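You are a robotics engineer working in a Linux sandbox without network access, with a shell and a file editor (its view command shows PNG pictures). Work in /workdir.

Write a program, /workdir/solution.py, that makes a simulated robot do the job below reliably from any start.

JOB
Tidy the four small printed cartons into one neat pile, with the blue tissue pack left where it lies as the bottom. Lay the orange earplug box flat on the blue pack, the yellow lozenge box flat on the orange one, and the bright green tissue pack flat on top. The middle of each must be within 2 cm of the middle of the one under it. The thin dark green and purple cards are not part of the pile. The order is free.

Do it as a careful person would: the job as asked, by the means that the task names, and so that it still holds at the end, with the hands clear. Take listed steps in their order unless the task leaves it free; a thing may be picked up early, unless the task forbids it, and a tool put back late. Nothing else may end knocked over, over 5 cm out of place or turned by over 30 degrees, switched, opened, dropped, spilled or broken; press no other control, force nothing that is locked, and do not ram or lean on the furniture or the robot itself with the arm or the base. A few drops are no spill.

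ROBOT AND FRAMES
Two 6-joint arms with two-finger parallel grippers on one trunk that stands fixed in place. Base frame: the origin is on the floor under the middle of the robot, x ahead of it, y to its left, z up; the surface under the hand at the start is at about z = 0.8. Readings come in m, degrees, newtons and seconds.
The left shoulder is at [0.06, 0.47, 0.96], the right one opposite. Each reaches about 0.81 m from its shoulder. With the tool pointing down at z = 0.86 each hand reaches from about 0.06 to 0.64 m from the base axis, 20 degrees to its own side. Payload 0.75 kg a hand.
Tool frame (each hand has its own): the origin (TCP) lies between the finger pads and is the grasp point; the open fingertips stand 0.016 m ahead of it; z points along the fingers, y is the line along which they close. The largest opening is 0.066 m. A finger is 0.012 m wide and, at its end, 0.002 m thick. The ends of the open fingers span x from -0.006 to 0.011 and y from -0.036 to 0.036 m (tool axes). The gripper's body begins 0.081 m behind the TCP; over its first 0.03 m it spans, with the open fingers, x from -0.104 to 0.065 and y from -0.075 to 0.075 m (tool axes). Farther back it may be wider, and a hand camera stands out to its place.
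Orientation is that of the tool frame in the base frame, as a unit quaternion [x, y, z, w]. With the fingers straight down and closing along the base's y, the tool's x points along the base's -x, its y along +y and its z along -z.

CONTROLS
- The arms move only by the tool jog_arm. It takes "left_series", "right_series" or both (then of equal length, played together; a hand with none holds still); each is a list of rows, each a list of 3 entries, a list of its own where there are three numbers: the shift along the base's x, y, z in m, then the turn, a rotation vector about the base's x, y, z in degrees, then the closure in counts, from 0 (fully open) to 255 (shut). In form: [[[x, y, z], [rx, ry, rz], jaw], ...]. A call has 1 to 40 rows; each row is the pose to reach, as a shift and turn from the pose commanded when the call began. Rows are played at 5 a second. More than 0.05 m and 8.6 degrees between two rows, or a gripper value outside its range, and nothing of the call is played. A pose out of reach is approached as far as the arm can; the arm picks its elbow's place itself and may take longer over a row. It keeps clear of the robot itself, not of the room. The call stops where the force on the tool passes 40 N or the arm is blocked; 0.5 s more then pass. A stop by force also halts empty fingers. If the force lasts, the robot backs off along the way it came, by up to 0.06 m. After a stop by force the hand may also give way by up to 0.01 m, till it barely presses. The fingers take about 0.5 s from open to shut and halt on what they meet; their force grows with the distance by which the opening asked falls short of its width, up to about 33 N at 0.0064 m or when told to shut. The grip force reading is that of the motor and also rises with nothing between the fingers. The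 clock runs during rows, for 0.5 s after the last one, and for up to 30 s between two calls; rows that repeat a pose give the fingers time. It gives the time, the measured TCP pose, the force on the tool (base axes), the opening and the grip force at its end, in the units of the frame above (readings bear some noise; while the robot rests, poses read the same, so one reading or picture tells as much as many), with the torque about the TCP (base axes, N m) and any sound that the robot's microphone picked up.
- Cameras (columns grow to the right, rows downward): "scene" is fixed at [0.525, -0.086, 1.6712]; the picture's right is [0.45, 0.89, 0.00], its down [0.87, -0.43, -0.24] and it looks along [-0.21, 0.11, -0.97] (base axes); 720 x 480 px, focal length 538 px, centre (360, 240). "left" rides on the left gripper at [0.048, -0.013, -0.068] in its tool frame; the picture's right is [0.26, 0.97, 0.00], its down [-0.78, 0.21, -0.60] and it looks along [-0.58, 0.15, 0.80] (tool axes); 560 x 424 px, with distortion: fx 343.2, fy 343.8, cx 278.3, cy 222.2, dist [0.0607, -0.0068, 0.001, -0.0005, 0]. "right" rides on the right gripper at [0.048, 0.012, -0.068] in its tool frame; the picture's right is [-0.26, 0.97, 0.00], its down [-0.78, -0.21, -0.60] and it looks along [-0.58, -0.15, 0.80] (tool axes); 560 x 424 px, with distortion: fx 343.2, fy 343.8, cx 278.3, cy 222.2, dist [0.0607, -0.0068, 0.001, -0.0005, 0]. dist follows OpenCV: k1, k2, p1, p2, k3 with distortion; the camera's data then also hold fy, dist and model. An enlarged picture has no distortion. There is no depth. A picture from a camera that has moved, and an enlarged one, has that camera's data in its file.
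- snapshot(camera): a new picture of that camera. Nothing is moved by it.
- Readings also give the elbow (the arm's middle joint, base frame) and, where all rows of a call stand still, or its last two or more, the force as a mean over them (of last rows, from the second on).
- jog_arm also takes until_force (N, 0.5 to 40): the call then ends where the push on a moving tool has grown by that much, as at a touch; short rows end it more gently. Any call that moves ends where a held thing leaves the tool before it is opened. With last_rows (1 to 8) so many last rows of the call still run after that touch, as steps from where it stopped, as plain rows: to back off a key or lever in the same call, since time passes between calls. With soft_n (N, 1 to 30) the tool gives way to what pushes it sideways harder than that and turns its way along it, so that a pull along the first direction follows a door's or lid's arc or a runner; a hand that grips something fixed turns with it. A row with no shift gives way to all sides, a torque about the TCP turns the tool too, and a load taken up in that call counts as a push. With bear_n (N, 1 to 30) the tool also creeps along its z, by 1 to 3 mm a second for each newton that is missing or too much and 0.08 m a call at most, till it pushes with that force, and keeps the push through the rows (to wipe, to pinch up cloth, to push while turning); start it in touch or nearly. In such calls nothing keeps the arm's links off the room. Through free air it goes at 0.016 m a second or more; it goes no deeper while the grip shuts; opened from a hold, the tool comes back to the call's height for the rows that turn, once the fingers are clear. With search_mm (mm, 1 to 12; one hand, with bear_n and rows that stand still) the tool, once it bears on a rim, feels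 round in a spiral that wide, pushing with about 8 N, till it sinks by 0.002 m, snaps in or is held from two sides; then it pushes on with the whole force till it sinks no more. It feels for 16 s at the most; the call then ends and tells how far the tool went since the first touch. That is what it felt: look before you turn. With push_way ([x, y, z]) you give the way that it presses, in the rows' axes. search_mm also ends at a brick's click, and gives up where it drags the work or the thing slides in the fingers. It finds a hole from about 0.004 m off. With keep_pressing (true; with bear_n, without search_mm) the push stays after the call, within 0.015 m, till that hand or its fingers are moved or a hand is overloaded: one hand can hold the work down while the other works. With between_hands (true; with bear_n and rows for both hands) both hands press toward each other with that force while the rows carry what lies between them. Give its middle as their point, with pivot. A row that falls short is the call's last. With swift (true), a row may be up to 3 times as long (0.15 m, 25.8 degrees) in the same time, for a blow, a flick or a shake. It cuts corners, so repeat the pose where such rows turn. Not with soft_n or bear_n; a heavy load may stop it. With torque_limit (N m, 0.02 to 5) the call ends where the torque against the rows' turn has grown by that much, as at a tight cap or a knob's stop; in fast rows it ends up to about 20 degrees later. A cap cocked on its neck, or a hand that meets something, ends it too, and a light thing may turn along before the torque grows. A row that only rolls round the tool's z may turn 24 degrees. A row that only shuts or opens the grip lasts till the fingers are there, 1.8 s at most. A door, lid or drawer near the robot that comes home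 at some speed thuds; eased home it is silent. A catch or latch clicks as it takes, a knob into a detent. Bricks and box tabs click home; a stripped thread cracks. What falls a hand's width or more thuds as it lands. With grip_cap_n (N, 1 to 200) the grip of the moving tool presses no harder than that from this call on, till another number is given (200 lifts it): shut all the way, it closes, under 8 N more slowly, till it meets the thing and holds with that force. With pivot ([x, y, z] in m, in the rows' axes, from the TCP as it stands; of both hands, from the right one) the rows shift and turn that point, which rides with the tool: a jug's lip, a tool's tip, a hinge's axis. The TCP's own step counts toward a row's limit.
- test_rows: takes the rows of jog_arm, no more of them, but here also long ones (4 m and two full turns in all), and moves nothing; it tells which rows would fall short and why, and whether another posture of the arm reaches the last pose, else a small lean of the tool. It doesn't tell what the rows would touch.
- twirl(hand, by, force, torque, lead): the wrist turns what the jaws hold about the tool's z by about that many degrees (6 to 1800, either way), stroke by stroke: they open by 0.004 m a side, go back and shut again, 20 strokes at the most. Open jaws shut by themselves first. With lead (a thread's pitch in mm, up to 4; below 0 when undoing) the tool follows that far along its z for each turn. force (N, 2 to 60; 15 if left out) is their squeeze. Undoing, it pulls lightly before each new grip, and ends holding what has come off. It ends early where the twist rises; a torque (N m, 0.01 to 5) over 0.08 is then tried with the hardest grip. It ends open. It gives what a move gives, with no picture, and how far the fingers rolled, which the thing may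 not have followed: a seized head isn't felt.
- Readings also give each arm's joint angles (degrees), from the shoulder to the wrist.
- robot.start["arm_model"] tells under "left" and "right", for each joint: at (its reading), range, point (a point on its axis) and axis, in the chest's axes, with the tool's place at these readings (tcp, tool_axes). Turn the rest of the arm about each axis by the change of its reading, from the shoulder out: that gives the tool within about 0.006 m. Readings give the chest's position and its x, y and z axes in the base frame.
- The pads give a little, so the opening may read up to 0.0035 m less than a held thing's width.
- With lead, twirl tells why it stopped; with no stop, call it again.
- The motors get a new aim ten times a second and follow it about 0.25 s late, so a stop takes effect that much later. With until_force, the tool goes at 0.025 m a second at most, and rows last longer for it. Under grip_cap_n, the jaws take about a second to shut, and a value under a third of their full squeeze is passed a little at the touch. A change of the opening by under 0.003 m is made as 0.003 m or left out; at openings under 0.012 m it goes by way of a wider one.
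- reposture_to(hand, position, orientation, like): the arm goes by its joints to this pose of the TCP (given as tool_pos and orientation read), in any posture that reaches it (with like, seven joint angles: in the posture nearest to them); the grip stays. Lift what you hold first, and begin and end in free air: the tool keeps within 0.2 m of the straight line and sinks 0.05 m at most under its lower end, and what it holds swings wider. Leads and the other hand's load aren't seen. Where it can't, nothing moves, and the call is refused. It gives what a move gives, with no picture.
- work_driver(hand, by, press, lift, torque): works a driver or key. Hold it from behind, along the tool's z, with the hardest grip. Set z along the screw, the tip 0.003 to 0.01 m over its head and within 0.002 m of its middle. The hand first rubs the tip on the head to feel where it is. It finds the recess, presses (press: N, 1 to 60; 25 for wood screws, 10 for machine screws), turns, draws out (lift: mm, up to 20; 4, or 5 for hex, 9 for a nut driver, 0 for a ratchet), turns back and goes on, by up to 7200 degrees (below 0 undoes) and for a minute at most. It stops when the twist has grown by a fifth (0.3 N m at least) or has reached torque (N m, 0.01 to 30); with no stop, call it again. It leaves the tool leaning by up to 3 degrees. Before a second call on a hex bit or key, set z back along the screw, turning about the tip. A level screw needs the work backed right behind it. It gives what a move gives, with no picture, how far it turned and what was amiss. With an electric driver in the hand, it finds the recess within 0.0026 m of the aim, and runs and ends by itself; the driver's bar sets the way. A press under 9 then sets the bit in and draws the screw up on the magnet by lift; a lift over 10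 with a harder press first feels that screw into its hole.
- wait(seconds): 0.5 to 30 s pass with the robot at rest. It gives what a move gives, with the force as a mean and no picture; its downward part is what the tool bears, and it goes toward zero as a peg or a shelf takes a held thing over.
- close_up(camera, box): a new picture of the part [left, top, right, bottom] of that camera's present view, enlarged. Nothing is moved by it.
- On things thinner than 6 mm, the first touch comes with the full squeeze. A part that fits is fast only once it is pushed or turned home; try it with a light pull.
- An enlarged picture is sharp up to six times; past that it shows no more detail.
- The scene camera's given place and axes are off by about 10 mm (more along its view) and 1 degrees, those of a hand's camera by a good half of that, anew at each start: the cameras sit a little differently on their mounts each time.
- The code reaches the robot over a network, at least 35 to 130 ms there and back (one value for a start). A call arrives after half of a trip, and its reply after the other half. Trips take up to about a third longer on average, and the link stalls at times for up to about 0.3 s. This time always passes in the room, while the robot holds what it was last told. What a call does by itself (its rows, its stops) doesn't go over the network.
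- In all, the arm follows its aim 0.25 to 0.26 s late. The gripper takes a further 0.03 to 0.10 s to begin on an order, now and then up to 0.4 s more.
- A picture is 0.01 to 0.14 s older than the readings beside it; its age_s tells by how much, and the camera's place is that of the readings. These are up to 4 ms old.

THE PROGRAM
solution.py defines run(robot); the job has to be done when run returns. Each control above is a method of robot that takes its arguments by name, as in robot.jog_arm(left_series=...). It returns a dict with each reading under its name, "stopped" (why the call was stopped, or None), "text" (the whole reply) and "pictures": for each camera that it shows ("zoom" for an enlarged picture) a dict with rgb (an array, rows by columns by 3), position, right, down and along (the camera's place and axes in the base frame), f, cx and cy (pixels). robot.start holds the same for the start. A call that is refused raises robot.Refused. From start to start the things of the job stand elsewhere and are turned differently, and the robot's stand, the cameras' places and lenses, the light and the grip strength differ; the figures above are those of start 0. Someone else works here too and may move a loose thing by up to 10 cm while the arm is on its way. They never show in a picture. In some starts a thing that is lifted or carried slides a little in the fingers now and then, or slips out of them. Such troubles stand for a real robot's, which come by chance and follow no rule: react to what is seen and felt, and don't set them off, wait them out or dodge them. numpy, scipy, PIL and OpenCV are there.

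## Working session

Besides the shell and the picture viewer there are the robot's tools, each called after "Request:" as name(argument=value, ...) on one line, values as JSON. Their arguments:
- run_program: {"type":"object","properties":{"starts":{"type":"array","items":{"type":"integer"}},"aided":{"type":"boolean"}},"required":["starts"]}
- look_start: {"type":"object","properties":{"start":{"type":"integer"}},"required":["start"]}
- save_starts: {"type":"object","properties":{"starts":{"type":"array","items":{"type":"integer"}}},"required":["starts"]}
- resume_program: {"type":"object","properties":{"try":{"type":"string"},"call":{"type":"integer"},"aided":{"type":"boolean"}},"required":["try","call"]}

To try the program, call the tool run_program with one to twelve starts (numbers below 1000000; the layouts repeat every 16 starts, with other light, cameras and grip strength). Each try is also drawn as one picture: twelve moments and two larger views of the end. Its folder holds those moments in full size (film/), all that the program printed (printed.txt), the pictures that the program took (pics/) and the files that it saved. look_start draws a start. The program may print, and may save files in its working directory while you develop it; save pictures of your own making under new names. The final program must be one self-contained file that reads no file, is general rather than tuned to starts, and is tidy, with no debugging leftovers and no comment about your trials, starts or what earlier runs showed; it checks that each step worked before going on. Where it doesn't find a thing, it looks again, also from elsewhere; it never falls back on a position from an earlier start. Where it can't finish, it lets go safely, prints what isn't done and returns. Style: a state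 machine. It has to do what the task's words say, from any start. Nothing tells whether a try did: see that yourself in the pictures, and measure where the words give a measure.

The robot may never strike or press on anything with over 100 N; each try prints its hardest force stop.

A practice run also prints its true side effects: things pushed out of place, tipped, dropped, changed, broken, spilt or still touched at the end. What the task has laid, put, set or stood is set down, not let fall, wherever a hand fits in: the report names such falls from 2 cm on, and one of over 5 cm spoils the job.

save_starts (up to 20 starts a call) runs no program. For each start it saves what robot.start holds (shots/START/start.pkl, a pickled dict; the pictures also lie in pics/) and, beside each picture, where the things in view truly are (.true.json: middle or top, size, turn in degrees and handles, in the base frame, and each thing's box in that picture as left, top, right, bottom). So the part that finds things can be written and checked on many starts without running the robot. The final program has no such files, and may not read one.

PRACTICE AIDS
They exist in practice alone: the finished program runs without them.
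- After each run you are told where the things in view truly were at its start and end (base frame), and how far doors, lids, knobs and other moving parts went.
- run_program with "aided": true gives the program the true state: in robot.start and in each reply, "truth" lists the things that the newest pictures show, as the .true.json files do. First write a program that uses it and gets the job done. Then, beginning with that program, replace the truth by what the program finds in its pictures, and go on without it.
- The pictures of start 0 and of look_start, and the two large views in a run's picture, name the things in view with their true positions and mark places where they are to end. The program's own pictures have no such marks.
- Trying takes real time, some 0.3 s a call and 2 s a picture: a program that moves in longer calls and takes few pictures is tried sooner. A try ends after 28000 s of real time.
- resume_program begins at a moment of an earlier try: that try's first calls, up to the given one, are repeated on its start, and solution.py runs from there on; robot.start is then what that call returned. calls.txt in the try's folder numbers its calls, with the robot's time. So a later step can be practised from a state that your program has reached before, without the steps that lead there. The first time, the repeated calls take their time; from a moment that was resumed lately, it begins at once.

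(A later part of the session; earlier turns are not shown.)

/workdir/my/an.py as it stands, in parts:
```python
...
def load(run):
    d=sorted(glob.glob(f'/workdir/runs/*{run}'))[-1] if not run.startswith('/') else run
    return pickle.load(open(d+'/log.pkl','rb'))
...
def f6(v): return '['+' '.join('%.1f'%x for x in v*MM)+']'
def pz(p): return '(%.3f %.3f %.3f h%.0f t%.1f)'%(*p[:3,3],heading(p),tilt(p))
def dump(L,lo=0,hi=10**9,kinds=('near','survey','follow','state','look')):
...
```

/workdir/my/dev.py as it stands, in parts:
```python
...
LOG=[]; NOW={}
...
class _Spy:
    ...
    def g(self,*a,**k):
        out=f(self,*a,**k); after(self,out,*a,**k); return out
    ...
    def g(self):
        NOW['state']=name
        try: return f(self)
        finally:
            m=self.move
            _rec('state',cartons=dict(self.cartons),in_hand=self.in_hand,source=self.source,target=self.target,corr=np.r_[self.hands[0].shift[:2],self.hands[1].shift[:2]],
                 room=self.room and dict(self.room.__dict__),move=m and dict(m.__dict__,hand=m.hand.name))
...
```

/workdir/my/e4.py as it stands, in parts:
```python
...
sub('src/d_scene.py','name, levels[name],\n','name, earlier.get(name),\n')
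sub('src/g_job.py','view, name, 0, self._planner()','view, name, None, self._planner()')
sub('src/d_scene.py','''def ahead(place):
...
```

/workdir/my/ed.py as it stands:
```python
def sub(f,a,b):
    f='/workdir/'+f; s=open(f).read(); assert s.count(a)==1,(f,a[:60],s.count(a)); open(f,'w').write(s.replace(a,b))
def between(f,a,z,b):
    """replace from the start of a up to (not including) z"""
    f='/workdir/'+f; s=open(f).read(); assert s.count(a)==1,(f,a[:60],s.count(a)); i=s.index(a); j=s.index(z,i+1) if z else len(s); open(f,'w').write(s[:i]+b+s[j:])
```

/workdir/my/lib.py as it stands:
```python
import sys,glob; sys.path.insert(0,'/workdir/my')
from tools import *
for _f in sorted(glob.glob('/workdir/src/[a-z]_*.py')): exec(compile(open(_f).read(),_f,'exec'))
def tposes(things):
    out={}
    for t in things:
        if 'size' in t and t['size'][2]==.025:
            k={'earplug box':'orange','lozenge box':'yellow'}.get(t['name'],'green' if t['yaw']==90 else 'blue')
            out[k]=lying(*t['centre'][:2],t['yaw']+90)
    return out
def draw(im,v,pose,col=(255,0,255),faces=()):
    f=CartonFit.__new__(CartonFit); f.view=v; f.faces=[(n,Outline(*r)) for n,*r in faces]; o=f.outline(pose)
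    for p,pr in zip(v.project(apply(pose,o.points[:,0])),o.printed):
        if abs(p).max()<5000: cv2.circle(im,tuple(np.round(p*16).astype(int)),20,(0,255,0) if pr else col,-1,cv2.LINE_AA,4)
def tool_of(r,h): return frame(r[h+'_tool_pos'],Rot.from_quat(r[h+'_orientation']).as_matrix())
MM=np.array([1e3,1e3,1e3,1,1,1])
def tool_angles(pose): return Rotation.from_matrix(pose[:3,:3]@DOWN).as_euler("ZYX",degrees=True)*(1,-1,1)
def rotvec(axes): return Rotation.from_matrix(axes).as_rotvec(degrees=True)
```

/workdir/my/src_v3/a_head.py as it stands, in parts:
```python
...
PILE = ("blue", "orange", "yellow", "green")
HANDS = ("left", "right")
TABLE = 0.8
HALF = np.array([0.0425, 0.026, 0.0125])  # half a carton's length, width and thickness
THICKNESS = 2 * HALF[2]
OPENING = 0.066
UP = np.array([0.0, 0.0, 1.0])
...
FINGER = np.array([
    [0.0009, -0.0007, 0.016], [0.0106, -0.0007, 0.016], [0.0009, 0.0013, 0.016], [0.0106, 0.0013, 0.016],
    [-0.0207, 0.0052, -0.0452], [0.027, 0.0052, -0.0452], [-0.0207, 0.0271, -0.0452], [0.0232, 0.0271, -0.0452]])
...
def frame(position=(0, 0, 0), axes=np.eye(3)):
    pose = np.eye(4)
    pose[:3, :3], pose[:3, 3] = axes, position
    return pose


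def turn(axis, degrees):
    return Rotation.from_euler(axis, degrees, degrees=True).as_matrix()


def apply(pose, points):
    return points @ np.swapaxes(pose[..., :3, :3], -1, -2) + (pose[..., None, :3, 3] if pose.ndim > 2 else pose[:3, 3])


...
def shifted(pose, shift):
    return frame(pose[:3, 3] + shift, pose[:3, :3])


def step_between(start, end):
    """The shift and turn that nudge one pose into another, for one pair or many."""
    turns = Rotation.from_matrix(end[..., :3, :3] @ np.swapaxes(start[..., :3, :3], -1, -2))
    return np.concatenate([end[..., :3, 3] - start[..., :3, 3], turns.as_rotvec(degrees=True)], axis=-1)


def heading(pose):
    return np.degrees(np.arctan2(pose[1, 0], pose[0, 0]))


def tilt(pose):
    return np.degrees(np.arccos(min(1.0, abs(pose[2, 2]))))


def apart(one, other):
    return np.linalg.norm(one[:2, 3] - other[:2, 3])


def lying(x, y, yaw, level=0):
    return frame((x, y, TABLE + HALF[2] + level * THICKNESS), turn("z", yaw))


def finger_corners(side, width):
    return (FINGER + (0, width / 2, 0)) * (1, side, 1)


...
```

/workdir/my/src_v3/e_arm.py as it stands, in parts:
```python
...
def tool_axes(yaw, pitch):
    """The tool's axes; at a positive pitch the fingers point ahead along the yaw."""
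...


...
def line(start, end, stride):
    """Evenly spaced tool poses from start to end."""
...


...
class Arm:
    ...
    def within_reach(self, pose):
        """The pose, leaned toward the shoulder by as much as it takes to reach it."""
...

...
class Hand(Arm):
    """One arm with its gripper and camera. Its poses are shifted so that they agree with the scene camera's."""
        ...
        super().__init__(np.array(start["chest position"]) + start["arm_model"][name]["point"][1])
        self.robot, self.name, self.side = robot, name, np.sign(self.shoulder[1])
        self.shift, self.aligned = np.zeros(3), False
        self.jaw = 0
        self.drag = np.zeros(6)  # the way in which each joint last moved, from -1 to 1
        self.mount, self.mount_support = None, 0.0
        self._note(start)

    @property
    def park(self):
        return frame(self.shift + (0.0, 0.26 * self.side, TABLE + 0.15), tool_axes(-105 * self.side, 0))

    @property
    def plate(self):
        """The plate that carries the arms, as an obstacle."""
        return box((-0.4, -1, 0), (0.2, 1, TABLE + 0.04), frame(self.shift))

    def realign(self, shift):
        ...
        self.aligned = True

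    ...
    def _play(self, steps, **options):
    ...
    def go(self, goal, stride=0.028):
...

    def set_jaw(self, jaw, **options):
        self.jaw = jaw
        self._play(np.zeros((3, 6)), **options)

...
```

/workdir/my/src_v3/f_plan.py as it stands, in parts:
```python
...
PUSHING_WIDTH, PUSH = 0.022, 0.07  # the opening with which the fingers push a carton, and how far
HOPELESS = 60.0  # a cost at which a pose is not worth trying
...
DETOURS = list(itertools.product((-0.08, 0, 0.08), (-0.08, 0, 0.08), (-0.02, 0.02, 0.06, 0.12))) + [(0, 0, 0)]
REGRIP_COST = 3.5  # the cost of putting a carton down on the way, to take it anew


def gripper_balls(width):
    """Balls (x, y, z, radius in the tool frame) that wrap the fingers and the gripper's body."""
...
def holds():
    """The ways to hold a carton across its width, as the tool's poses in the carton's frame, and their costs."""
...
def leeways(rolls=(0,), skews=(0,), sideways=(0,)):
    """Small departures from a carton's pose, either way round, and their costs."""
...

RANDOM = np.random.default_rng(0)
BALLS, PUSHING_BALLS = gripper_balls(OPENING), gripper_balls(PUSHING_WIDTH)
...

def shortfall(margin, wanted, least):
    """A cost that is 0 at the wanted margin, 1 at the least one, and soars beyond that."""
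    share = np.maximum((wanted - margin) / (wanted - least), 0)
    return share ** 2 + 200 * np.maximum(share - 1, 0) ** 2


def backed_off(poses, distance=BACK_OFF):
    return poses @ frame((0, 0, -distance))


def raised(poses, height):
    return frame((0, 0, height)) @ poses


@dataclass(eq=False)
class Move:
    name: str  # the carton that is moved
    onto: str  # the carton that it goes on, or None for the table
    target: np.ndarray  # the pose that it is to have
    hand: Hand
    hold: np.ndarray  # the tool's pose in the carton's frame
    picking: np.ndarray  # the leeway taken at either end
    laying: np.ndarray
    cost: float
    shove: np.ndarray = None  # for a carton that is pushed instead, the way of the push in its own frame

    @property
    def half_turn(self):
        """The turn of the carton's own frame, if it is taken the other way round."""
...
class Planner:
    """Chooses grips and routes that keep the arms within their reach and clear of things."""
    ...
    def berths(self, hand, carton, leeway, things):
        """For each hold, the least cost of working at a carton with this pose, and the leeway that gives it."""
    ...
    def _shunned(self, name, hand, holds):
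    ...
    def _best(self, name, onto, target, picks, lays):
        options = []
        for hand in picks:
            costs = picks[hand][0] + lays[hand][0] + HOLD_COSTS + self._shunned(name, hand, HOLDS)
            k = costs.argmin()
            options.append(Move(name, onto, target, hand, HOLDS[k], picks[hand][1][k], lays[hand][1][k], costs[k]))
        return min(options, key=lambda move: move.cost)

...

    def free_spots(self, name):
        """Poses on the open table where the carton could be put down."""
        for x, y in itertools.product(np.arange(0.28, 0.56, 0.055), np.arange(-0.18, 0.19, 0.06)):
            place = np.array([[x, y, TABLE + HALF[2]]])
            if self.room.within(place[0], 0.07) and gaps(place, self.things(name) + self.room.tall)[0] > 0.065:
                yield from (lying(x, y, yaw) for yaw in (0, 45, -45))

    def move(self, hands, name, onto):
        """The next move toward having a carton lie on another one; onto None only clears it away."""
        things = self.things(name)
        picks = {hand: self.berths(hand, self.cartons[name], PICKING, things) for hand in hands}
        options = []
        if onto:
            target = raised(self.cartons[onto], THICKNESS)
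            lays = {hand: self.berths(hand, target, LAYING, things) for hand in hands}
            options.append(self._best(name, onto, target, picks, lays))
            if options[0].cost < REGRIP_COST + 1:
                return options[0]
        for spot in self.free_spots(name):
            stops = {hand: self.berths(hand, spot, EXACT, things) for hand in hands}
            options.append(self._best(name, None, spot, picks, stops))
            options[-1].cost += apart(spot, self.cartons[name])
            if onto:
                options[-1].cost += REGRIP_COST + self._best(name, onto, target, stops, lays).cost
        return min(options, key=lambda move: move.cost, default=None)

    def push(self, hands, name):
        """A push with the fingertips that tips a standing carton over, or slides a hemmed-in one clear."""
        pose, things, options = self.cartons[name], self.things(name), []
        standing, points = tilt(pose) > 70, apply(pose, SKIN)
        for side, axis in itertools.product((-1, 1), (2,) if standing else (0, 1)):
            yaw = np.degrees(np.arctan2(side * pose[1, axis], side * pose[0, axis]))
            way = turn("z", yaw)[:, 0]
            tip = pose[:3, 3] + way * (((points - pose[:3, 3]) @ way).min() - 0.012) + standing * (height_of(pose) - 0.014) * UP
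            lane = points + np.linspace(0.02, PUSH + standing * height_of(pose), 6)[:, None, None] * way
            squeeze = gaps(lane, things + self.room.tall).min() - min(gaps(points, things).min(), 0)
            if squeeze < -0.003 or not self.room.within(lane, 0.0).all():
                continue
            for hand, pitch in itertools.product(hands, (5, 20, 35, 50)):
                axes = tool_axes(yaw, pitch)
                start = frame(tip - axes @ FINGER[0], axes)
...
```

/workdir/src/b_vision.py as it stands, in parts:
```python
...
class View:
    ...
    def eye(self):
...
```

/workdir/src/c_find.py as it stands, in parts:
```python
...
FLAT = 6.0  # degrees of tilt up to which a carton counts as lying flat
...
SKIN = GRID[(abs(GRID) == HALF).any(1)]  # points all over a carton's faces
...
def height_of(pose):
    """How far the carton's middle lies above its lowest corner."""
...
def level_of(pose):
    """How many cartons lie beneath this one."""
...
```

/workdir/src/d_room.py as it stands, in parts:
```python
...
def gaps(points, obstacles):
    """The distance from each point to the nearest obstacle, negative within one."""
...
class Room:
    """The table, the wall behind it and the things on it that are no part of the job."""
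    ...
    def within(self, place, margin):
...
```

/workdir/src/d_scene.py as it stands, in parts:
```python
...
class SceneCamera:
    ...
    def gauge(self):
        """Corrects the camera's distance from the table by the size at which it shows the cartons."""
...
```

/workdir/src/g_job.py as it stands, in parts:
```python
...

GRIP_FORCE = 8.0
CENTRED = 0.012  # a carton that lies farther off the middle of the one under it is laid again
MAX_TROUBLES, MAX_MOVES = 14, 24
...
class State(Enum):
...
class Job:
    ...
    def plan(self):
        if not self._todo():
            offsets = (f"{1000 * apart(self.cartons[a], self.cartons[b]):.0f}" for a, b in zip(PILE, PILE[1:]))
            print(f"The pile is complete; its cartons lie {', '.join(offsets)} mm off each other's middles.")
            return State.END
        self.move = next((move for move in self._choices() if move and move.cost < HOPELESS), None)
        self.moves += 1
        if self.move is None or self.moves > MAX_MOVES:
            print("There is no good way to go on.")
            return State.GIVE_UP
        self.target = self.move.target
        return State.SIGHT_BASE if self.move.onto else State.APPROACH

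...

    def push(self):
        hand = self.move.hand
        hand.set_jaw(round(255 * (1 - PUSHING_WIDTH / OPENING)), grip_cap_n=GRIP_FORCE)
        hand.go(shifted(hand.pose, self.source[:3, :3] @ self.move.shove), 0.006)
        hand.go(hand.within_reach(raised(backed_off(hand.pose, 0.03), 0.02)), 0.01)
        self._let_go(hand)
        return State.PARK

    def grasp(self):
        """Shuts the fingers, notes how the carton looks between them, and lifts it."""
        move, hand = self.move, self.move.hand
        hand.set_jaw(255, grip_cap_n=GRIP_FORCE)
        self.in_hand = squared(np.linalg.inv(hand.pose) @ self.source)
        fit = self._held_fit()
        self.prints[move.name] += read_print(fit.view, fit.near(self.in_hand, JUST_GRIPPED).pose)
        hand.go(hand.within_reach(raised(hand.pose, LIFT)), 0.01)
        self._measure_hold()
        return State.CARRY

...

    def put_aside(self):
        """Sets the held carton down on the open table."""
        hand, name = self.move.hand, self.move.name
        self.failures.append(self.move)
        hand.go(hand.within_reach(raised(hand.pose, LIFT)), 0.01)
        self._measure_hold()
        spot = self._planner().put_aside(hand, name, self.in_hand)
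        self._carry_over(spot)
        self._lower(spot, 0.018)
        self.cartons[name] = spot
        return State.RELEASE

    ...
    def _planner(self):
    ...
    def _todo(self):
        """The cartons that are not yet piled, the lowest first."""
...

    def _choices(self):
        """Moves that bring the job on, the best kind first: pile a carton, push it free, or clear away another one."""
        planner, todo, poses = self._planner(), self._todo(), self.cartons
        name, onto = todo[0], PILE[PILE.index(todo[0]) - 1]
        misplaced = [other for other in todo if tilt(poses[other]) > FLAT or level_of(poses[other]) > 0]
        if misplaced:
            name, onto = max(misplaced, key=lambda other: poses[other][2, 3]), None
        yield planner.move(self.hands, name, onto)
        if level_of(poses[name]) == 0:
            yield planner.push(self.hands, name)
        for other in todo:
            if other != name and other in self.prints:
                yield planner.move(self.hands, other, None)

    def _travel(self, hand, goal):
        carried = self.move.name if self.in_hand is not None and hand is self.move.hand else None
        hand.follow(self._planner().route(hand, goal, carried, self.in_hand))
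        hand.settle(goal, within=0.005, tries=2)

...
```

View /workdir/my/a.png

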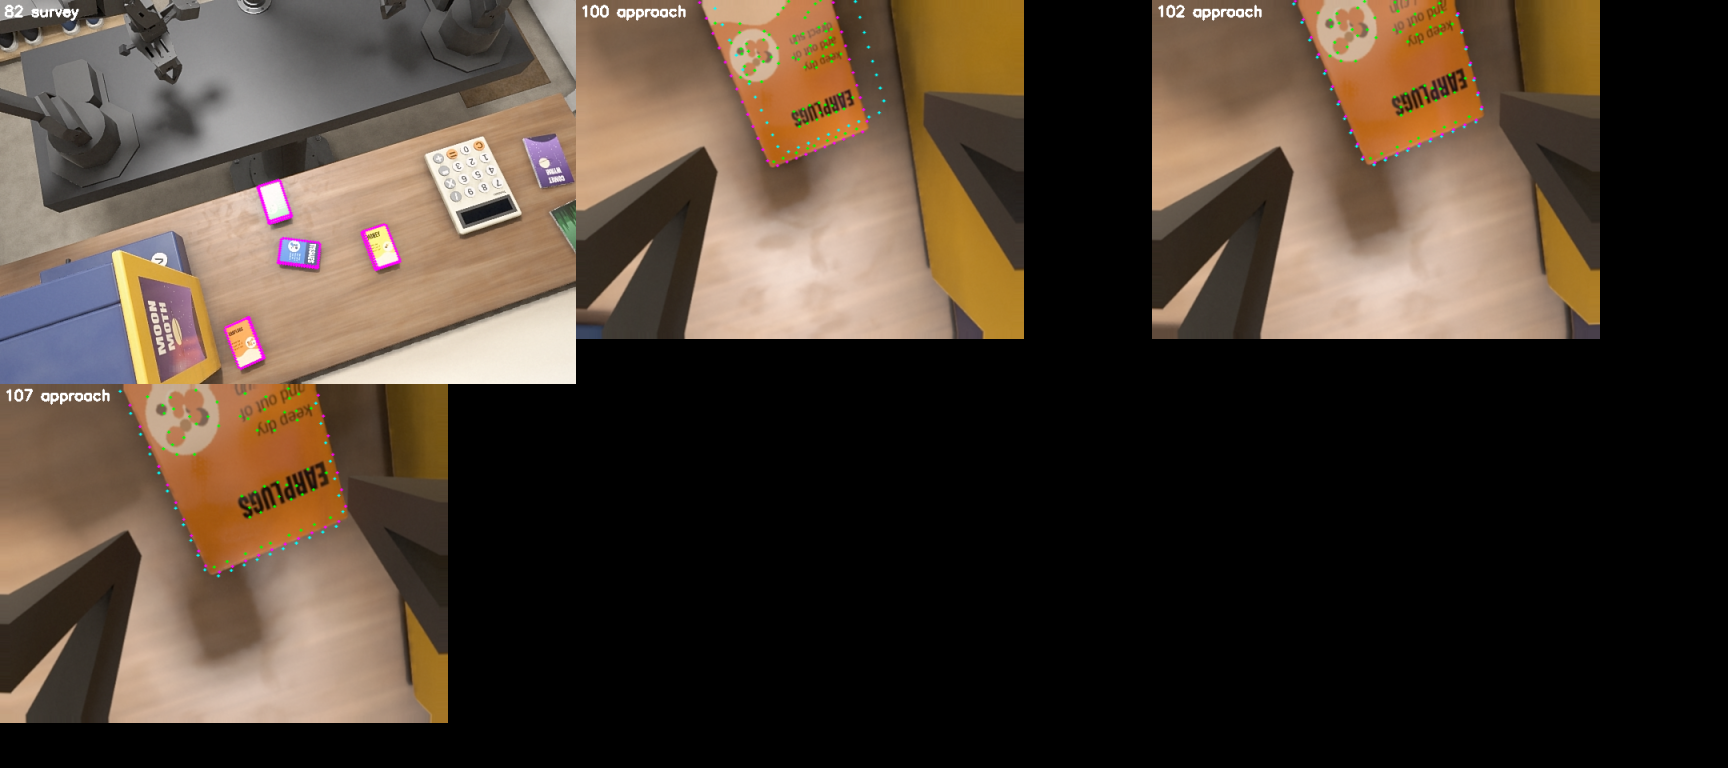

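View /workdir/runs/020_start104/film.png

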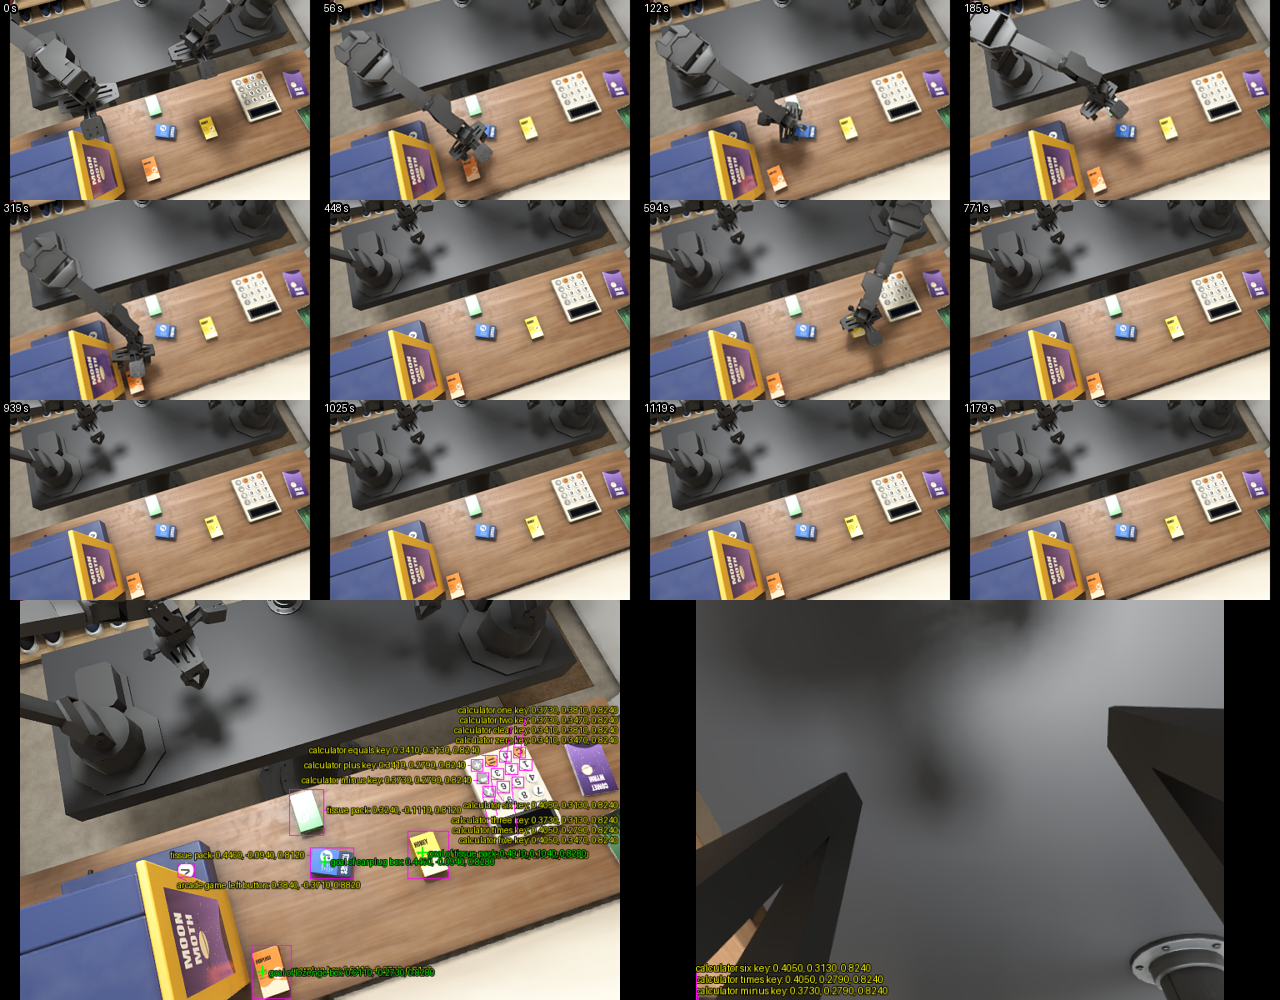

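```bash
cd /workdir/my && cat > q4.py <<'EOF'
from an import *
L=load('020_start104')
shift=np.array([0.004,0.025,0])
last=None
for e in L:
    if e['kind']=='near' and e['name']=='orange': last=e
    if e['kind']=='state' and e['state'] in('approach',) and 100<e['n']<300:
        f=[x for x in L if x['kind']=='follow' and x['n']<=e['n']][-1]
        T=f['pose']; C=last['pose']; m=e['move']
        print(e['n'],m['hand'],'cost %.1f'%m['cost'],'tool',tool_angles(T).round(0),'picking',f6(step_between(np.eye(4),m['picking'])),'hold',m['hold'][:3,3].round(3))
        print('   err',f6(step_between(f['goal'],T)),'F',f['force'])
        for side in (-1,1): print('   tip in carton',(apply(np.linalg.inv(C)@T,finger_corners(side,OPENING))[:2]*1000).round(0).tolist())
        tall=e['room']['tall']; pts=apply(T,BALLS[:,:3]); g=gaps(pts,tall)-BALLS[:,3]
        print('   tall gap %.3f at ball'%g.min(),BALLS[g.argmin()],'min y %.3f'%(pts[:,1]-BALLS[:,3]).min(),'side',(tall[1][0][1,3]+tall[1][1][1]).round(3),'carton',pz(C))
EOF
python q4.py
```

```text
108 right cost 9.1 tool [177. -14.   7.] picking [0.0 3.0 4.3 1.0 15.0 171.4] hold [0.027 0.    0.008]
   err [4.8 3.2 12.4 0.3 -1.1 0.3] F [-17.   -6.5  10.6]
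   tip in carton [[-13.0, 40.0, 5.0], [-3.0, 39.0, 7.0]]
   tip in carton [[-21.0, -23.0, 15.0], [-12.0, -24.0, 18.0]]
   tall gap 0.011 at ball [ 0.0198  0.072  -0.084   0.006 ] min y -0.299 side -0.31 carton (0.588 -0.242 0.805 h3 t3.4)
134 right cost 11.0 tool [-2. 18. -9.] picking [0.0 3.0 4.3 -10.0 0.7 -8.0] hold [-0.018  0.     0.012]
   err [3.6 4.5 11.1 -0.1 -1.0 0.4] F [-18.1  -7.1  12.6]
   tip in carton [[-14.0, -23.0, 18.0], [-23.0, -22.0, 14.0]]
   tip in carton [[-6.0, 40.0, 6.0], [-15.0, 41.0, 3.0]]
   tall gap 0.013 at ball [-0.0198 -0.072  -0.084   0.006 ] min y -0.297 side -0.309 carton (0.591 -0.244 0.804 h3 t3.5)
164 right cost 13.0 tool [177. -19.   9.] picking [0.0 -3.0 4.3 10.0 -0.7 -8.0] hold [0.027 0.    0.008]
   err [1.1 3.8 12.2 0.3 -1.7 0.1] F [-14.1  -4.   12.6]
   tip in carton [[15.0, -40.0, 4.0], [6.0, -40.0, 8.0]]
   tip in carton [[24.0, 23.0, 15.0], [15.0, 23.0, 19.0]]
   tall gap 0.011 at ball [ 0.0198  0.072  -0.084   0.006 ] min y -0.299 side -0.309 carton (0.594 -0.247 0.804 h-179 t2.3)
189 right cost 18.8 tool [-4. 23. -9.] picking [0.0 3.0 4.3 -10.0 0.7 -8.0] hold [-0.019  0.     0.012]
   err [2.9 3.6 11.7 0.1 -1.4 0.2] F [-13.4  -4.6  11.4]
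   tip in carton [[-15.0, -23.0, 19.0], [-23.0, -23.0, 14.0]]
   tip in carton [[-6.0, 40.0, 8.0], [-14.0, 40.0, 4.0]]
   tall gap 0.007 at ball [-0.0198 -0.072  -0.084   0.006 ] min y -0.302 side -0.31 carton (0.590 -0.250 0.803 h0 t3.4)
214 right cost 25.1 tool [ -4.  28. -10.] picking [0.0 3.0 4.3 -10.0 0.7 -8.0] hold [-0.02   0.     0.012]
   err [2.3 3.4 11.2 0.2 -1.1 0.7] F [-16.   -5.3  12.3]
   tip in carton [[-15.0, -23.0, 19.0], [-23.0, -23.0, 14.0]]
   tip in carton [[-6.0, 40.0, 8.0], [-15.0, 40.0, 3.0]]
   tall gap 0.004 at ball [-0.0198 -0.072  -0.084   0.006 ] min y -0.305 side -0.31 carton (0.593 -0.256 0.803 h-1 t3.1)
242 right cost 43.7 tool [ -3.  33. -11.] picking [0.0 3.0 4.3 -10.0 0.7 -8.0] hold [-0.02   0.     0.012]
   err [4.1 3.0 10.0 -0.3 -1.2 1.5] F [ 9.5 10.3 23.4]
   tip in carton [[-12.0, -24.0, 19.0], [-20.0, -24.0, 13.0]]
   tip in carton [[-4.0, 40.0, 8.0], [-12.0, 39.0, 2.0]]
   tall gap 0.001 at ball [-0.0198 -0.072  -0.084   0.006 ] min y -0.308 side -0.31 carton (0.596 -0.262 0.803 h-3 t2.8)
272 right cost 50.5 tool [ -4.  38. -12.] picking [0.0 -3.0 4.3 -1.0 -15.0 171.4] hold [-0.021  0.     0.012]
   err [4.0 3.9 10.0 0.1 -1.1 1.1] F [-1.6  6.9 23.2]
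   tip in carton [[12.0, 23.0, 19.0], [19.0, 23.0, 13.0]]
   tip in carton [[4.0, -41.0, 8.0], [12.0, -40.0, 2.0]]
   tall gap 0.000 at ball [-0.0198 -0.072  -0.084   0.006 ] min y -0.309 side -0.31 carton (0.604 -0.267 0.803 h175 t2.5)
```

```bash
cd /workdir/my && cp -r ../src src_v4 && cat dev_park.py build.sh ed.py lib.py | head -90; sed -n 80,90p ../runs/020_start104/calls.txt | cut -c1-200
```

```text
import pickle
def run(robot):
    LOG=[]
    hands={n:Hand(robot,n) for n in HANDS}
    for h in hands.values():
        try: h.draw_back()
        except Trouble as e: print(e)
        print(h.name,np.round(step_between(h.pose,h.park)*[1e3,1e3,1e3,1,1,1]))
    r=robot.snapshot(camera='scene')
    pickle.dump(r,open('park.pkl','wb'))
#!/bin/bash
# build.sh [dev [extra.py]]
cd /workdir; cat src/[a-z]_*.py > solution.py
if [ "$1" = dev ]; then cat my/dev.py >> solution.py; [ -n "$2" ] && cat my/$2 >> solution.py; fi
python -c "import ast;ast.parse(open('/workdir/solution.py').read())"; wc -l solution.py
def sub(f,a,b):
    f='/workdir/'+f; s=open(f).read(); assert s.count(a)==1,(f,a[:60],s.count(a)); open(f,'w').write(s.replace(a,b))
def between(f,a,z,b):
    """replace from the start of a up to (not including) z"""
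    f='/workdir/'+f; s=open(f).read(); assert s.count(a)==1,(f,a[:60],s.count(a)); i=s.index(a); j=s.index(z,i+1) if z else len(s); open(f,'w').write(s[:i]+b+s[j:])
import sys,glob; sys.path.insert(0,'/workdir/my')
from tools import *
for _f in sorted(glob.glob('/workdir/src/[a-z]_*.py')): exec(compile(open(_f).read(),_f,'exec'))
def tposes(things):
    out={}
    for t in things:
        if 'size' in t and t['size'][2]==.025:
            k={'earplug box':'orange','lozenge box':'yellow'}.get(t['name'],'green' if t['yaw']==90 else 'blue')
            out[k]=lying(*t['centre'][:2],t['yaw']+90)
    return out
def draw(im,v,pose,col=(255,0,255),faces=()):
    f=CartonFit.__new__(CartonFit); f.view=v; f.faces=[(n,Outline(*r)) for n,*r in faces]; o=f.outline(pose)
    for p,pr in zip(v.project(apply(pose,o.points[:,0])),o.printed):
        if abs(p).max()<5000: cv2.circle(im,tuple(np.round(p*16).astype(int)),20,(0,255,0) if pr else col,-1,cv2.LINE_AA,4)
def tool_of(r,h): return frame(r[h+'_tool_pos'],Rot.from_quat(r[h+'_orientation']).as_matrix())
MM=np.array([1e3,1e3,1e3,1,1,1])
def tool_angles(pose): return Rotation.from_matrix(pose[:3,:3]@DOWN).as_euler("ZYX",degrees=True)*(1,-1,1)
def rotvec(axes): return Rotation.from_matrix(axes).as_rotvec(degrees=True)
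80 105.6 s jog_arm
81 107.8 s jog_arm
82 107.8 s snapshot
83 108.1 s close_up
84 108.4 s close_up
85 108.8 s close_up
86 109.2 s close_up
87 113.2 s jog_arm
88 115.8 s jog_arm
89 118.4 s jog_arm
90 120.9 s jog_arm
```

```bash
cd /workdir/my && cat > e6.py <<'EOF'
from ed import *
F='src/f_plan.py'
sub(F,'''REGRIP_COST = 3.5  # the cost of putting a carton down on the way, to take it anew
''','''EXTRA_MOVE = 3.5  # the cost of one more move, such as putting a carton down on the way to take it anew
''')
between(F,'RANDOM = np.random','def backed_off','''def shortfall(margin, wanted, least):
    """A cost that is 0 at the wanted margin, 1 at the least one, and soars beyond that."""
    share = np.maximum((wanted - margin) / (wanted - least), 0)
    return share ** 2 + 200 * np.maximum(share - 1, 0) ** 2


def straddling(poses, costs):
    """These leeways, with a cost for each hold that grows as the fingertips come near the carton on their way down."""
    tips = np.array([finger_corners(side, OPENING)[:2] - back * UP for side in (-1, 1) for back in np.arange(0, 0.03, 0.003)])
    room = gaps(apply(poses[None] @ HOLDS[:, None], tips.reshape(-1, 3)), [(np.eye(4), HALF)]).min(-1)
    return poses, costs + 2 * shortfall(room, 0.0063, 0.0035)


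RANDOM = np.random.default_rng(0)
BALLS, PUSHING_BALLS = gripper_balls(OPENING), gripper_balls(PUSHING_WIDTH)
HOLDS, HOLD_COSTS = holds()
EXACT = leeways()
PICKING = straddling(*leeways((0, -5, 5, -10, 10), (0, -8, 8), (0, -0.002, 0.002)))
LAYING = leeways((0, -5, 5, -10, 10, -15, 15), (0, -6, 6, -12, 12, -20, 20, -30, 30, -45, 45, -65, 65, 90))


''')
between(F,'@dataclass(eq=False)','    @property\n    def half_turn','''@dataclass(eq=False)
class Move:
    name: str  # the carton that is moved
    onto: str  # the carton that it goes on, or None for the table
    source: np.ndarray  # the pose that it has
    target: np.ndarray  # the pose that it is to have
    hand: Hand
    hold: np.ndarray  # the tool's pose in the carton's frame
    picking: np.ndarray  # the leeway taken at either end
    laying: np.ndarray
    cost: float
    shove: np.ndarray = None  # for a carton that is pushed instead, the way of the push in its own frame

''')
sub(F,'''options.append(Move(name, onto, target, hand, HOLDS[k], picks[hand][1][k], lays[hand][1][k], costs[k]))''',
'''options.append(Move(name, onto, self.cartons[name], target, hand, HOLDS[k],
                                picks[hand][1][k], lays[hand][1][k], costs[k]))''')
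between(F,'    def free_spots','    def put_aside','''    def free_spots(self, name):
        """Poses on the open table where the carton could be put down."""
        places = np.array(list(itertools.product(np.arange(0.28, 0.56, 0.055), np.arange(-0.18, 0.19, 0.06), [TABLE + HALF[2]])))
        room = gaps(places, self.things(name) + self.room.tall) * self.room.within(places, 0.07)
        return [lying(x, y, yaw) for x, y, _ in places[room >= min(0.065, np.sort(room)[-5])] for yaw in (0, 45, -45)]

    def lift(self, hands, name, onto):
        """The next lift toward having a carton lie on another one; onto None only clears it away."""
        things = self.things(name)
        picks = {hand: self.berths(hand, self.cartons[name], PICKING, things) for hand in hands}
        options = []
        if onto:
            target = raised(self.cartons[onto], THICKNESS)
            lays = {hand: self.berths(hand, target, LAYING, things) for hand in hands}
            options.append(self._best(name, onto, target, picks, lays))
            if options[0].cost < EXTRA_MOVE + 1:
                return options[0]
        for spot in self.free_spots(name):
            stops = {hand: self.berths(hand, spot, EXACT, things) for hand in hands}
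            options.append(self._best(name, None, spot, picks, stops))
            options[-1].cost += apart(spot, self.cartons[name])
            if onto:
                options[-1].cost += EXTRA_MOVE + self._best(name, onto, target, stops, lays).cost
        return min(options, key=lambda move: move.cost)

    def pushes(self, hands, name):
        """The best push in each free direction: a flat carton is dragged by its top, another one tipped over or off."""
        pose, things = self.cartons[name], self.things(name)
        flat, standing, points = tilt(pose) < FLAT, tilt(pose) > 70, apply(pose, SKIN)
        axis = pose[:, 2 * standing]
        for yaw in np.degrees(np.arctan2(axis[1], axis[0])) + np.arange(0, 360, 45 if flat else 180 if standing else 90):
            way = turn("z", yaw)[:, 0]
            lane = points + np.linspace(0.02, PUSH + standing * height_of(pose), 6)[:, None, None] * way
            squeeze = gaps(lane, things + self.room.tall).min() - min(gaps(points, things).min(), 0)
            if squeeze < -0.003 or not self.room.within(lane, 0.0).all():
                continue
            if flat:
                tip = pose[:3, 3] + (HALF[2] + 0.008) * UP
            else:
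                tip = pose[:3, 3] + way * (((points - pose[:3, 3]) @ way).min() - 0.012) + standing * (height_of(pose) - 0.014) * UP
            target = lying(*lane[-1].mean(0)[:2], yaw if abs(pose[2, 0]) > 0.9 else heading(pose))
            options = []
            for hand, twist, pitch in itertools.product(hands, range(0, 360, 45) if flat else (0,), (5, 20, 35, 50, -10, -25)):
                axes = tool_axes(yaw + twist, pitch)
                start = frame(tip - axes @ FINGER[int(pitch < 0)], axes)
                path, hold = line(start, shifted(start, PUSH * way - flat * 0.008 * UP), 0.02), np.linalg.inv(pose) @ start
                cost = (self.cost(hand, np.array([start, backed_off(start)]), self.things()).max()
                        + self.cost(hand, np.r_[path, backed_off(path[-1:], 0.03)], things, balls=PUSHING_BALLS).max()
                        + ((pitch - 15) / 40) ** 2 + self._shunned(name, hand, hold))
                options.append(Move(name, None, pose, target, hand, hold, np.eye(4), np.eye(4), cost, PUSH * way @ pose[:3, :3]))
            yield min(options, key=lambda move: move.cost)

    def next_move(self, hands, name, onto, movable):
        """The lift of a carton; or, where that is awkward, a move that makes it easier: a push, or the lift of another one."""
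        direct = self.lift(hands, name, onto)
        rating = {direct: direct.cost + sum(2 for move in self.failures if apart(move.source, direct.source) < 0.02)}
        if rating[direct] < 2 * EXTRA_MOVE:
            return direct
        firsts = list(self.pushes(hands, name)) if level_of(self.cartons[name]) == 0 else []
        for first in firsts + [self.lift(hands, other, None) for other in movable]:
            if first.cost < min(rating[direct], HOPELESS):
                after = Planner(self.room, {**self.cartons, first.name: first.target}, self.failures)
                rating[first] = (first.cost + EXTRA_MOVE + after.lift(hands, name, onto).cost
                                 + (first.name != name) * (rating[direct] - direct.cost))
        return min(rating, key=rating.get)

''')
G='src/g_job.py'
sub(G,'''        self.move = next((move for move in self._choices() if move and move.cost < HOPELESS), None)
        self.moves += 1
        if self.move is None or self.moves > MAX_MOVES:
''','''        self.move = self._next_move()
        self.moves += 1
        if self.move.cost > HOPELESS or self.moves > MAX_MOVES:
''')
between(G,'    def _choices','    def _travel','''    def _next_move(self):
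        """A move for the lowest carton that isn't piled, once none of the others lies on something or askew."""
        todo, poses = self._todo(), self.cartons
        name, onto = todo[0], PILE[PILE.index(todo[0]) - 1]
        misplaced = [other for other in todo if tilt(poses[other]) > FLAT or level_of(poses[other]) > 0]
        if misplaced:
            name, onto = max(misplaced, key=lambda other: poses[other][2, 3]), None
        return self._planner().next_move(self.hands, name, onto, [other for other in todo if other != name and other in self.prints])

''')
between(G,'    def push(self):','    def grasp','''    def push(self):
        move, hand = self.move, self.move.hand
        hand.set_jaw(round(255 * (1 - PUSHING_WIDTH / OPENING)), grip_cap_n=GRIP_FORCE)
        shove = self.source[:3, :3] @ move.shove
        if tilt(move.source) < FLAT:
            hand.stroke(shove, STROKE_FORCE)
        else:
            hand.go(shifted(hand.pose, shove), 0.006)
        self.cartons[move.name] = move.target
        hand.go(hand.within_reach(raised(backed_off(hand.pose, 0.02), 0.02)), 0.01)
        return State.RELEASE

''')
sub(G,'GRIP_FORCE = 8.0\n','GRIP_FORCE, STROKE_FORCE = 8.0, 3.0\n')
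sub('src/e_arm.py','''    def set_jaw(self''','''    def stroke(self, shift, force):
        """Comes down on what lies just beneath the fingertips and moves on by this shift, bearing on it."""
        shares = np.r_[np.zeros(8), np.linspace(0, 1, 14)]
        self._play(shares[:, None] * np.r_[shift, 0, 0, 0], bear_n=force, push_way=(-UP).tolist())

    def set_jaw(self''')
EOF
python e6.py && cat > t12.py <<'EOF'
from an import *
import time
L=load('020_start104')
st=pickle.load(open(glob.glob('/workdir/shots/104/start.pkl')[0],'rb'))
class R: start=st
hands=[Hand(R,n) for n in HANDS]
for e in L:
    if e['kind']=='state' and e['state']=='plan' and e['n']<300:
        for h,s in zip(hands,e['corr'].reshape(2,2)): h.realign(np.r_[s,0]-h.shift)
        room=Room.__new__(Room); room.__dict__.update(e['room'])
        t=time.time(); P=Planner(room,e['cartons']); d=P.lift(hands,'orange','blue'); m=P.next_move(hands,'orange','blue',['yellow','green'])
        print(e['n'],pz(e['cartons']['orange']),'direct %.1f'%d.cost,d.onto,'->',m.name,m.onto,m.hand.name,'%.1f'%m.cost,m.shove is not None and (m.source[:3,:3]@m.shove).round(3),tool_angles(m.source@m.picking@m.hold).round(0),'%.1fs'%(time.time()-t))
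print(np.round(PICKING[1][40,:45]-leeways((0, -5, 5, -10, 10), (0, -8, 8), (0, -0.002, 0.002))[1][:45],1).reshape(5,9))
EOF
python t12.py
```

```text
38 (0.578 -0.184 0.813 h-0 t0.0) direct 0.1 blue -> orange blue right 0.1 False [-0. 25.  0.] 2.2s
67 (0.563 -0.171 0.813 h6 t0.0) direct 0.0 blue -> orange blue right 0.0 False [ 6. 20.  0.] 2.2s
86 (0.594 -0.246 0.813 h5 t0.0) direct 21.4 blue -> orange None right 0.6 [-0.007  0.07  -0.   ] [-40.  35.   0.] 10.4s
119 (0.598 -0.247 0.813 h5 t0.0) direct 29.2 blue -> orange None right 0.6 [-0.006  0.07  -0.   ] [-40.  35.   0.] 9.8s
145 (0.599 -0.249 0.813 h-176 t0.0) direct 35.5 blue -> orange None right 0.7 [-0.005  0.07   0.   ] [-41.  35.   0.] 10.1s
175 (0.596 -0.251 0.813 h3 t0.0) direct 48.6 blue -> orange None right 0.8 [-0.003  0.07  -0.   ] [-42.  35.   0.] 9.3s
200 (0.599 -0.254 0.813 h2 t0.0) direct 65.0 blue -> orange None right 0.9 [-0.051  0.048  0.   ] [-43.  35.   0.] 9.7s
225 (0.601 -0.257 0.813 h0 t0.0) direct 66.0 blue -> orange None right 1.2 [-0.05   0.049  0.   ] [-45.  35.   0.] 11.8s
256 (0.607 -0.260 0.813 h179 t0.0) direct 66.5 blue -> orange None right 1.4 [-0.049  0.05   0.   ] [-46.  50.   0.] 10.6s
286 (0.618 -0.260 0.813 h-180 t0.0) direct 65.6 blue -> orange None right 1.4 [-0.05   0.049  0.   ] [-45.  50.   0.] 10.3s
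[[  0.    1.    1.    0.4   6.1  16.8   0.4  16.8   6.1]
 [  0.2   1.9   2.    1.1  40.3  80.9   0.7  37.2  25.5]
 [  0.2   2.    1.9   0.7  25.5  37.2   1.1  80.9  40.3]
 [  0.7  45.4   3.8   1.6 147.3  67.    1.7 166.7  51.8]
 [  0.7   3.8  45.4   1.7  51.8 166.7   1.6  67.  147.3]]
```

```bash
cd /workdir/my && cat > mkresume.py <<'EOF'
# mkresume.py RUN call [extra hook text file] -> my/hook.py : Job goes on from a parked moment of that try
from an import *
L=load(sys.argv[1]); n=int(sys.argv[2]); k=sys.argv[1].split('start')[1]
st=pickle.load(open('/workdir/shots/0/start.pkl','rb'))
e=[e for e in L if e['kind']=='state' and e['n']<=n][-1]
open('hook.py','w').write(f'''
def run(robot):
    spy=_Spy(robot)
    spy.start=dict(robot.wait(seconds=0.5),arm_model={ {h:{'point':np.array(st['arm_model'][h]['point']).tolist()} for h in HANDS} })
    try:
        job=Job(spy)
        for hand,s in zip(job.hands,{e['corr'].reshape(2,2).tolist()}): hand.realign(np.r_[s,0])
        def start():
            job.scene.gauge(); return State.SURVEY
        job.start=start
        job.run()
    finally: pickle.dump(LOG,open('log.pkl','wb'))
''')
EOF
python mkresume.py 020_start104 86 && cat hook.py && ./build.sh dev hook.py
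```

```text
def run(robot):
    spy=_Spy(robot)
    spy.start=dict(robot.wait(seconds=0.5),arm_model={'left': {'point': [[0.06, 0.47, -0.048], [0.06, 0.47, 0.0], [0.06, 0.47, 0.0], [0.1475, 0.359, 0.2713], [0.2713, 0.202, 0.2739], [0.3332, 0.1235, 0.2752], [0.3321, 0.1245, 0.1704]]}, 'right': {'point': [[0.06, -0.47, -0.0481], [0.06, -0.47, 0.0], [0.06, -0.47, 0.0], [0.1766, -0.3737, 0.2659], [0.3286, -0.2482, 0.2321], [0.4046, -0.1855, 0.2152], [0.4035, -0.1861, 0.1105]]}})
    try:
        job=Job(spy)
        for hand,s in zip(job.hands,[[0.008201845307744229, 0.007604929596505612], [0.003954968031178709, 0.024857814672548127]]): hand.realign(np.r_[s,0])
        def start():
            job.scene.gauge(); return State.SURVEY
        job.start=start
        job.run()
    finally: pickle.dump(LOG,open('log.pkl','wb'))
1575 solution.py
```

Request:
resume_program(try="020_start104", call=86, aided=true)

```text
start 104: the program ran to its end; ended at 336 s after 170 calls; force stops 0; side effects: none; picture: runs/021_start104/film.png
truly, at the start (base frame, m): earplug box middle [0.57, -0.197, 0.812], turned 90.0 degrees; tissue pack middle [0.446, -0.094, 0.812], turned -25.0 degrees; lozenge box middle [0.488, 0.079, 0.812], turned 90.0 degrees; tissue pack middle [0.324, -0.111, 0.812], turned 90.0 degrees; arcade game left button middle [0.385, -0.37, 0.882], slid to -0.0 (shut 0.0, open 0.003); arcade game right button middle [0.385, -0.415, 0.882], slid to -0.0 (shut 0.0, open 0.003); arcade game middle [0.475, -0.47, 1.013], turned -90.0 degrees; arcade game start button middle [0.385, -0.49, 0.882], slid to -0.0 (shut 0.0, open 0.003); calculator plus key middle [0.341, 0.279, 0.824], slid to -0.0 (shut 0.0, open 0.002); calculator minus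 key middle [0.373, 0.279, 0.824], slid to -0.0 (shut 0.0, open 0.002); calculator times key middle [0.405, 0.279, 0.824], slid to -0.0 (shut 0.0, open 0.002); arcade game fire button middle [0.385, -0.565, 0.882], slid to -0.0 (shut 0.0, open 0.003); calculator equals key middle [0.341, 0.313, 0.824], slid to -0.0 (shut 0.0, open 0.002); calculator divide key middle [0.437, 0.279, 0.824], slid to -0.0 (shut 0.0, open 0.002); calculator three key middle [0.373, 0.313, 0.824], slid to -0.0 (shut 0.0, open 0.002); calculator six key middle [0.405, 0.313, 0.824], slid to -0.0 (shut 0.0, open 0.002)
truly, at the end (base frame, m): earplug box middle [0.448, -0.095, 0.837], turned 155.0 degrees; tissue pack middle [0.448, -0.094, 0.812], turned -25.0 degrees; lozenge box middle [0.445, -0.092, 0.862], turned -20.0 degrees; tissue pack middle [0.443, -0.086, 0.887], turned 161.0 degrees; calculator plus key middle [0.341, 0.279, 0.824], slid to -0.0 (shut 0.0, open 0.002); calculator equals key middle [0.341, 0.313, 0.824], slid to -0.0 (shut 0.0, open 0.002); calculator zero key middle [0.341, 0.347, 0.824], slid to -0.0 (shut 0.0, open 0.002); calculator clear key middle [0.341, 0.381, 0.824], slid to -0.0 (shut 0.0, open 0.002); calculator minus key middle [0.373, 0.279, 0.824], slid to -0.0 (shut 0.0, open 0.002); arcade game left button middle [0.385, -0.37, 0.882], slid to -0.0 (shut 0.0, open 0.003); calculator three key middle [0.373, 0.313, 0.824], slid to -0.0 (shut 0.0, open 0.002); calculator two key middle [0.373, 0.347, 0.824], slid to -0.0 (shut 0.0, open 0.002); arcade game right button middle [0.385, -0.415, 0.882], slid to -0.0 (shut 0.0, open 0.003); calculator one key middle [0.373, 0.381, 0.824], slid to -0.0 (shut 0.0, open 0.002); calculator times key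 middle [0.405, 0.279, 0.824], slid to -0.0 (shut 0.0, open 0.002); calculator six key middle [0.405, 0.313, 0.824], slid to -0.0 (shut 0.0, open 0.002)
truly, parts that move: arcade game left button slides from 0 (shut) to 3 (open) mm: -0 at the start, -0 to -0 on the way, -0 at the end; arcade game right button slides from 0 (shut) to 3 (open) mm: -0 at the start, -0 to -0 on the way, -0 at the end; arcade game start button slides from 0 (shut) to 3 (open) mm: -0 at the start, -0 to -0 on the way, -0 at the end; calculator plus key slides from 0 (shut) to 2 (open) mm: -0 at the start, -0 to -0 on the way, -0 at the end; calculator minus key slides from 0 (shut) to 2 (open) mm: -0 at the start, -0 to -0 on the way, -0 at the end; calculator times key slides from 0 (shut) to 2 (open) mm: -0 at the start, -0 to -0 on the way, -0 at the end; arcade game fire button slides from 0 (shut) to 3 (open) mm: -0 at the start, -0 to -0 on the way, -0 at the end; calculator equals key slides from 0 (shut) to 2 (open) mm: -0 at the start, -0 to -0 on the way, -0 at the end
The pile is complete; its cartons lie 1, 3, 7 mm off each other's middles.
```

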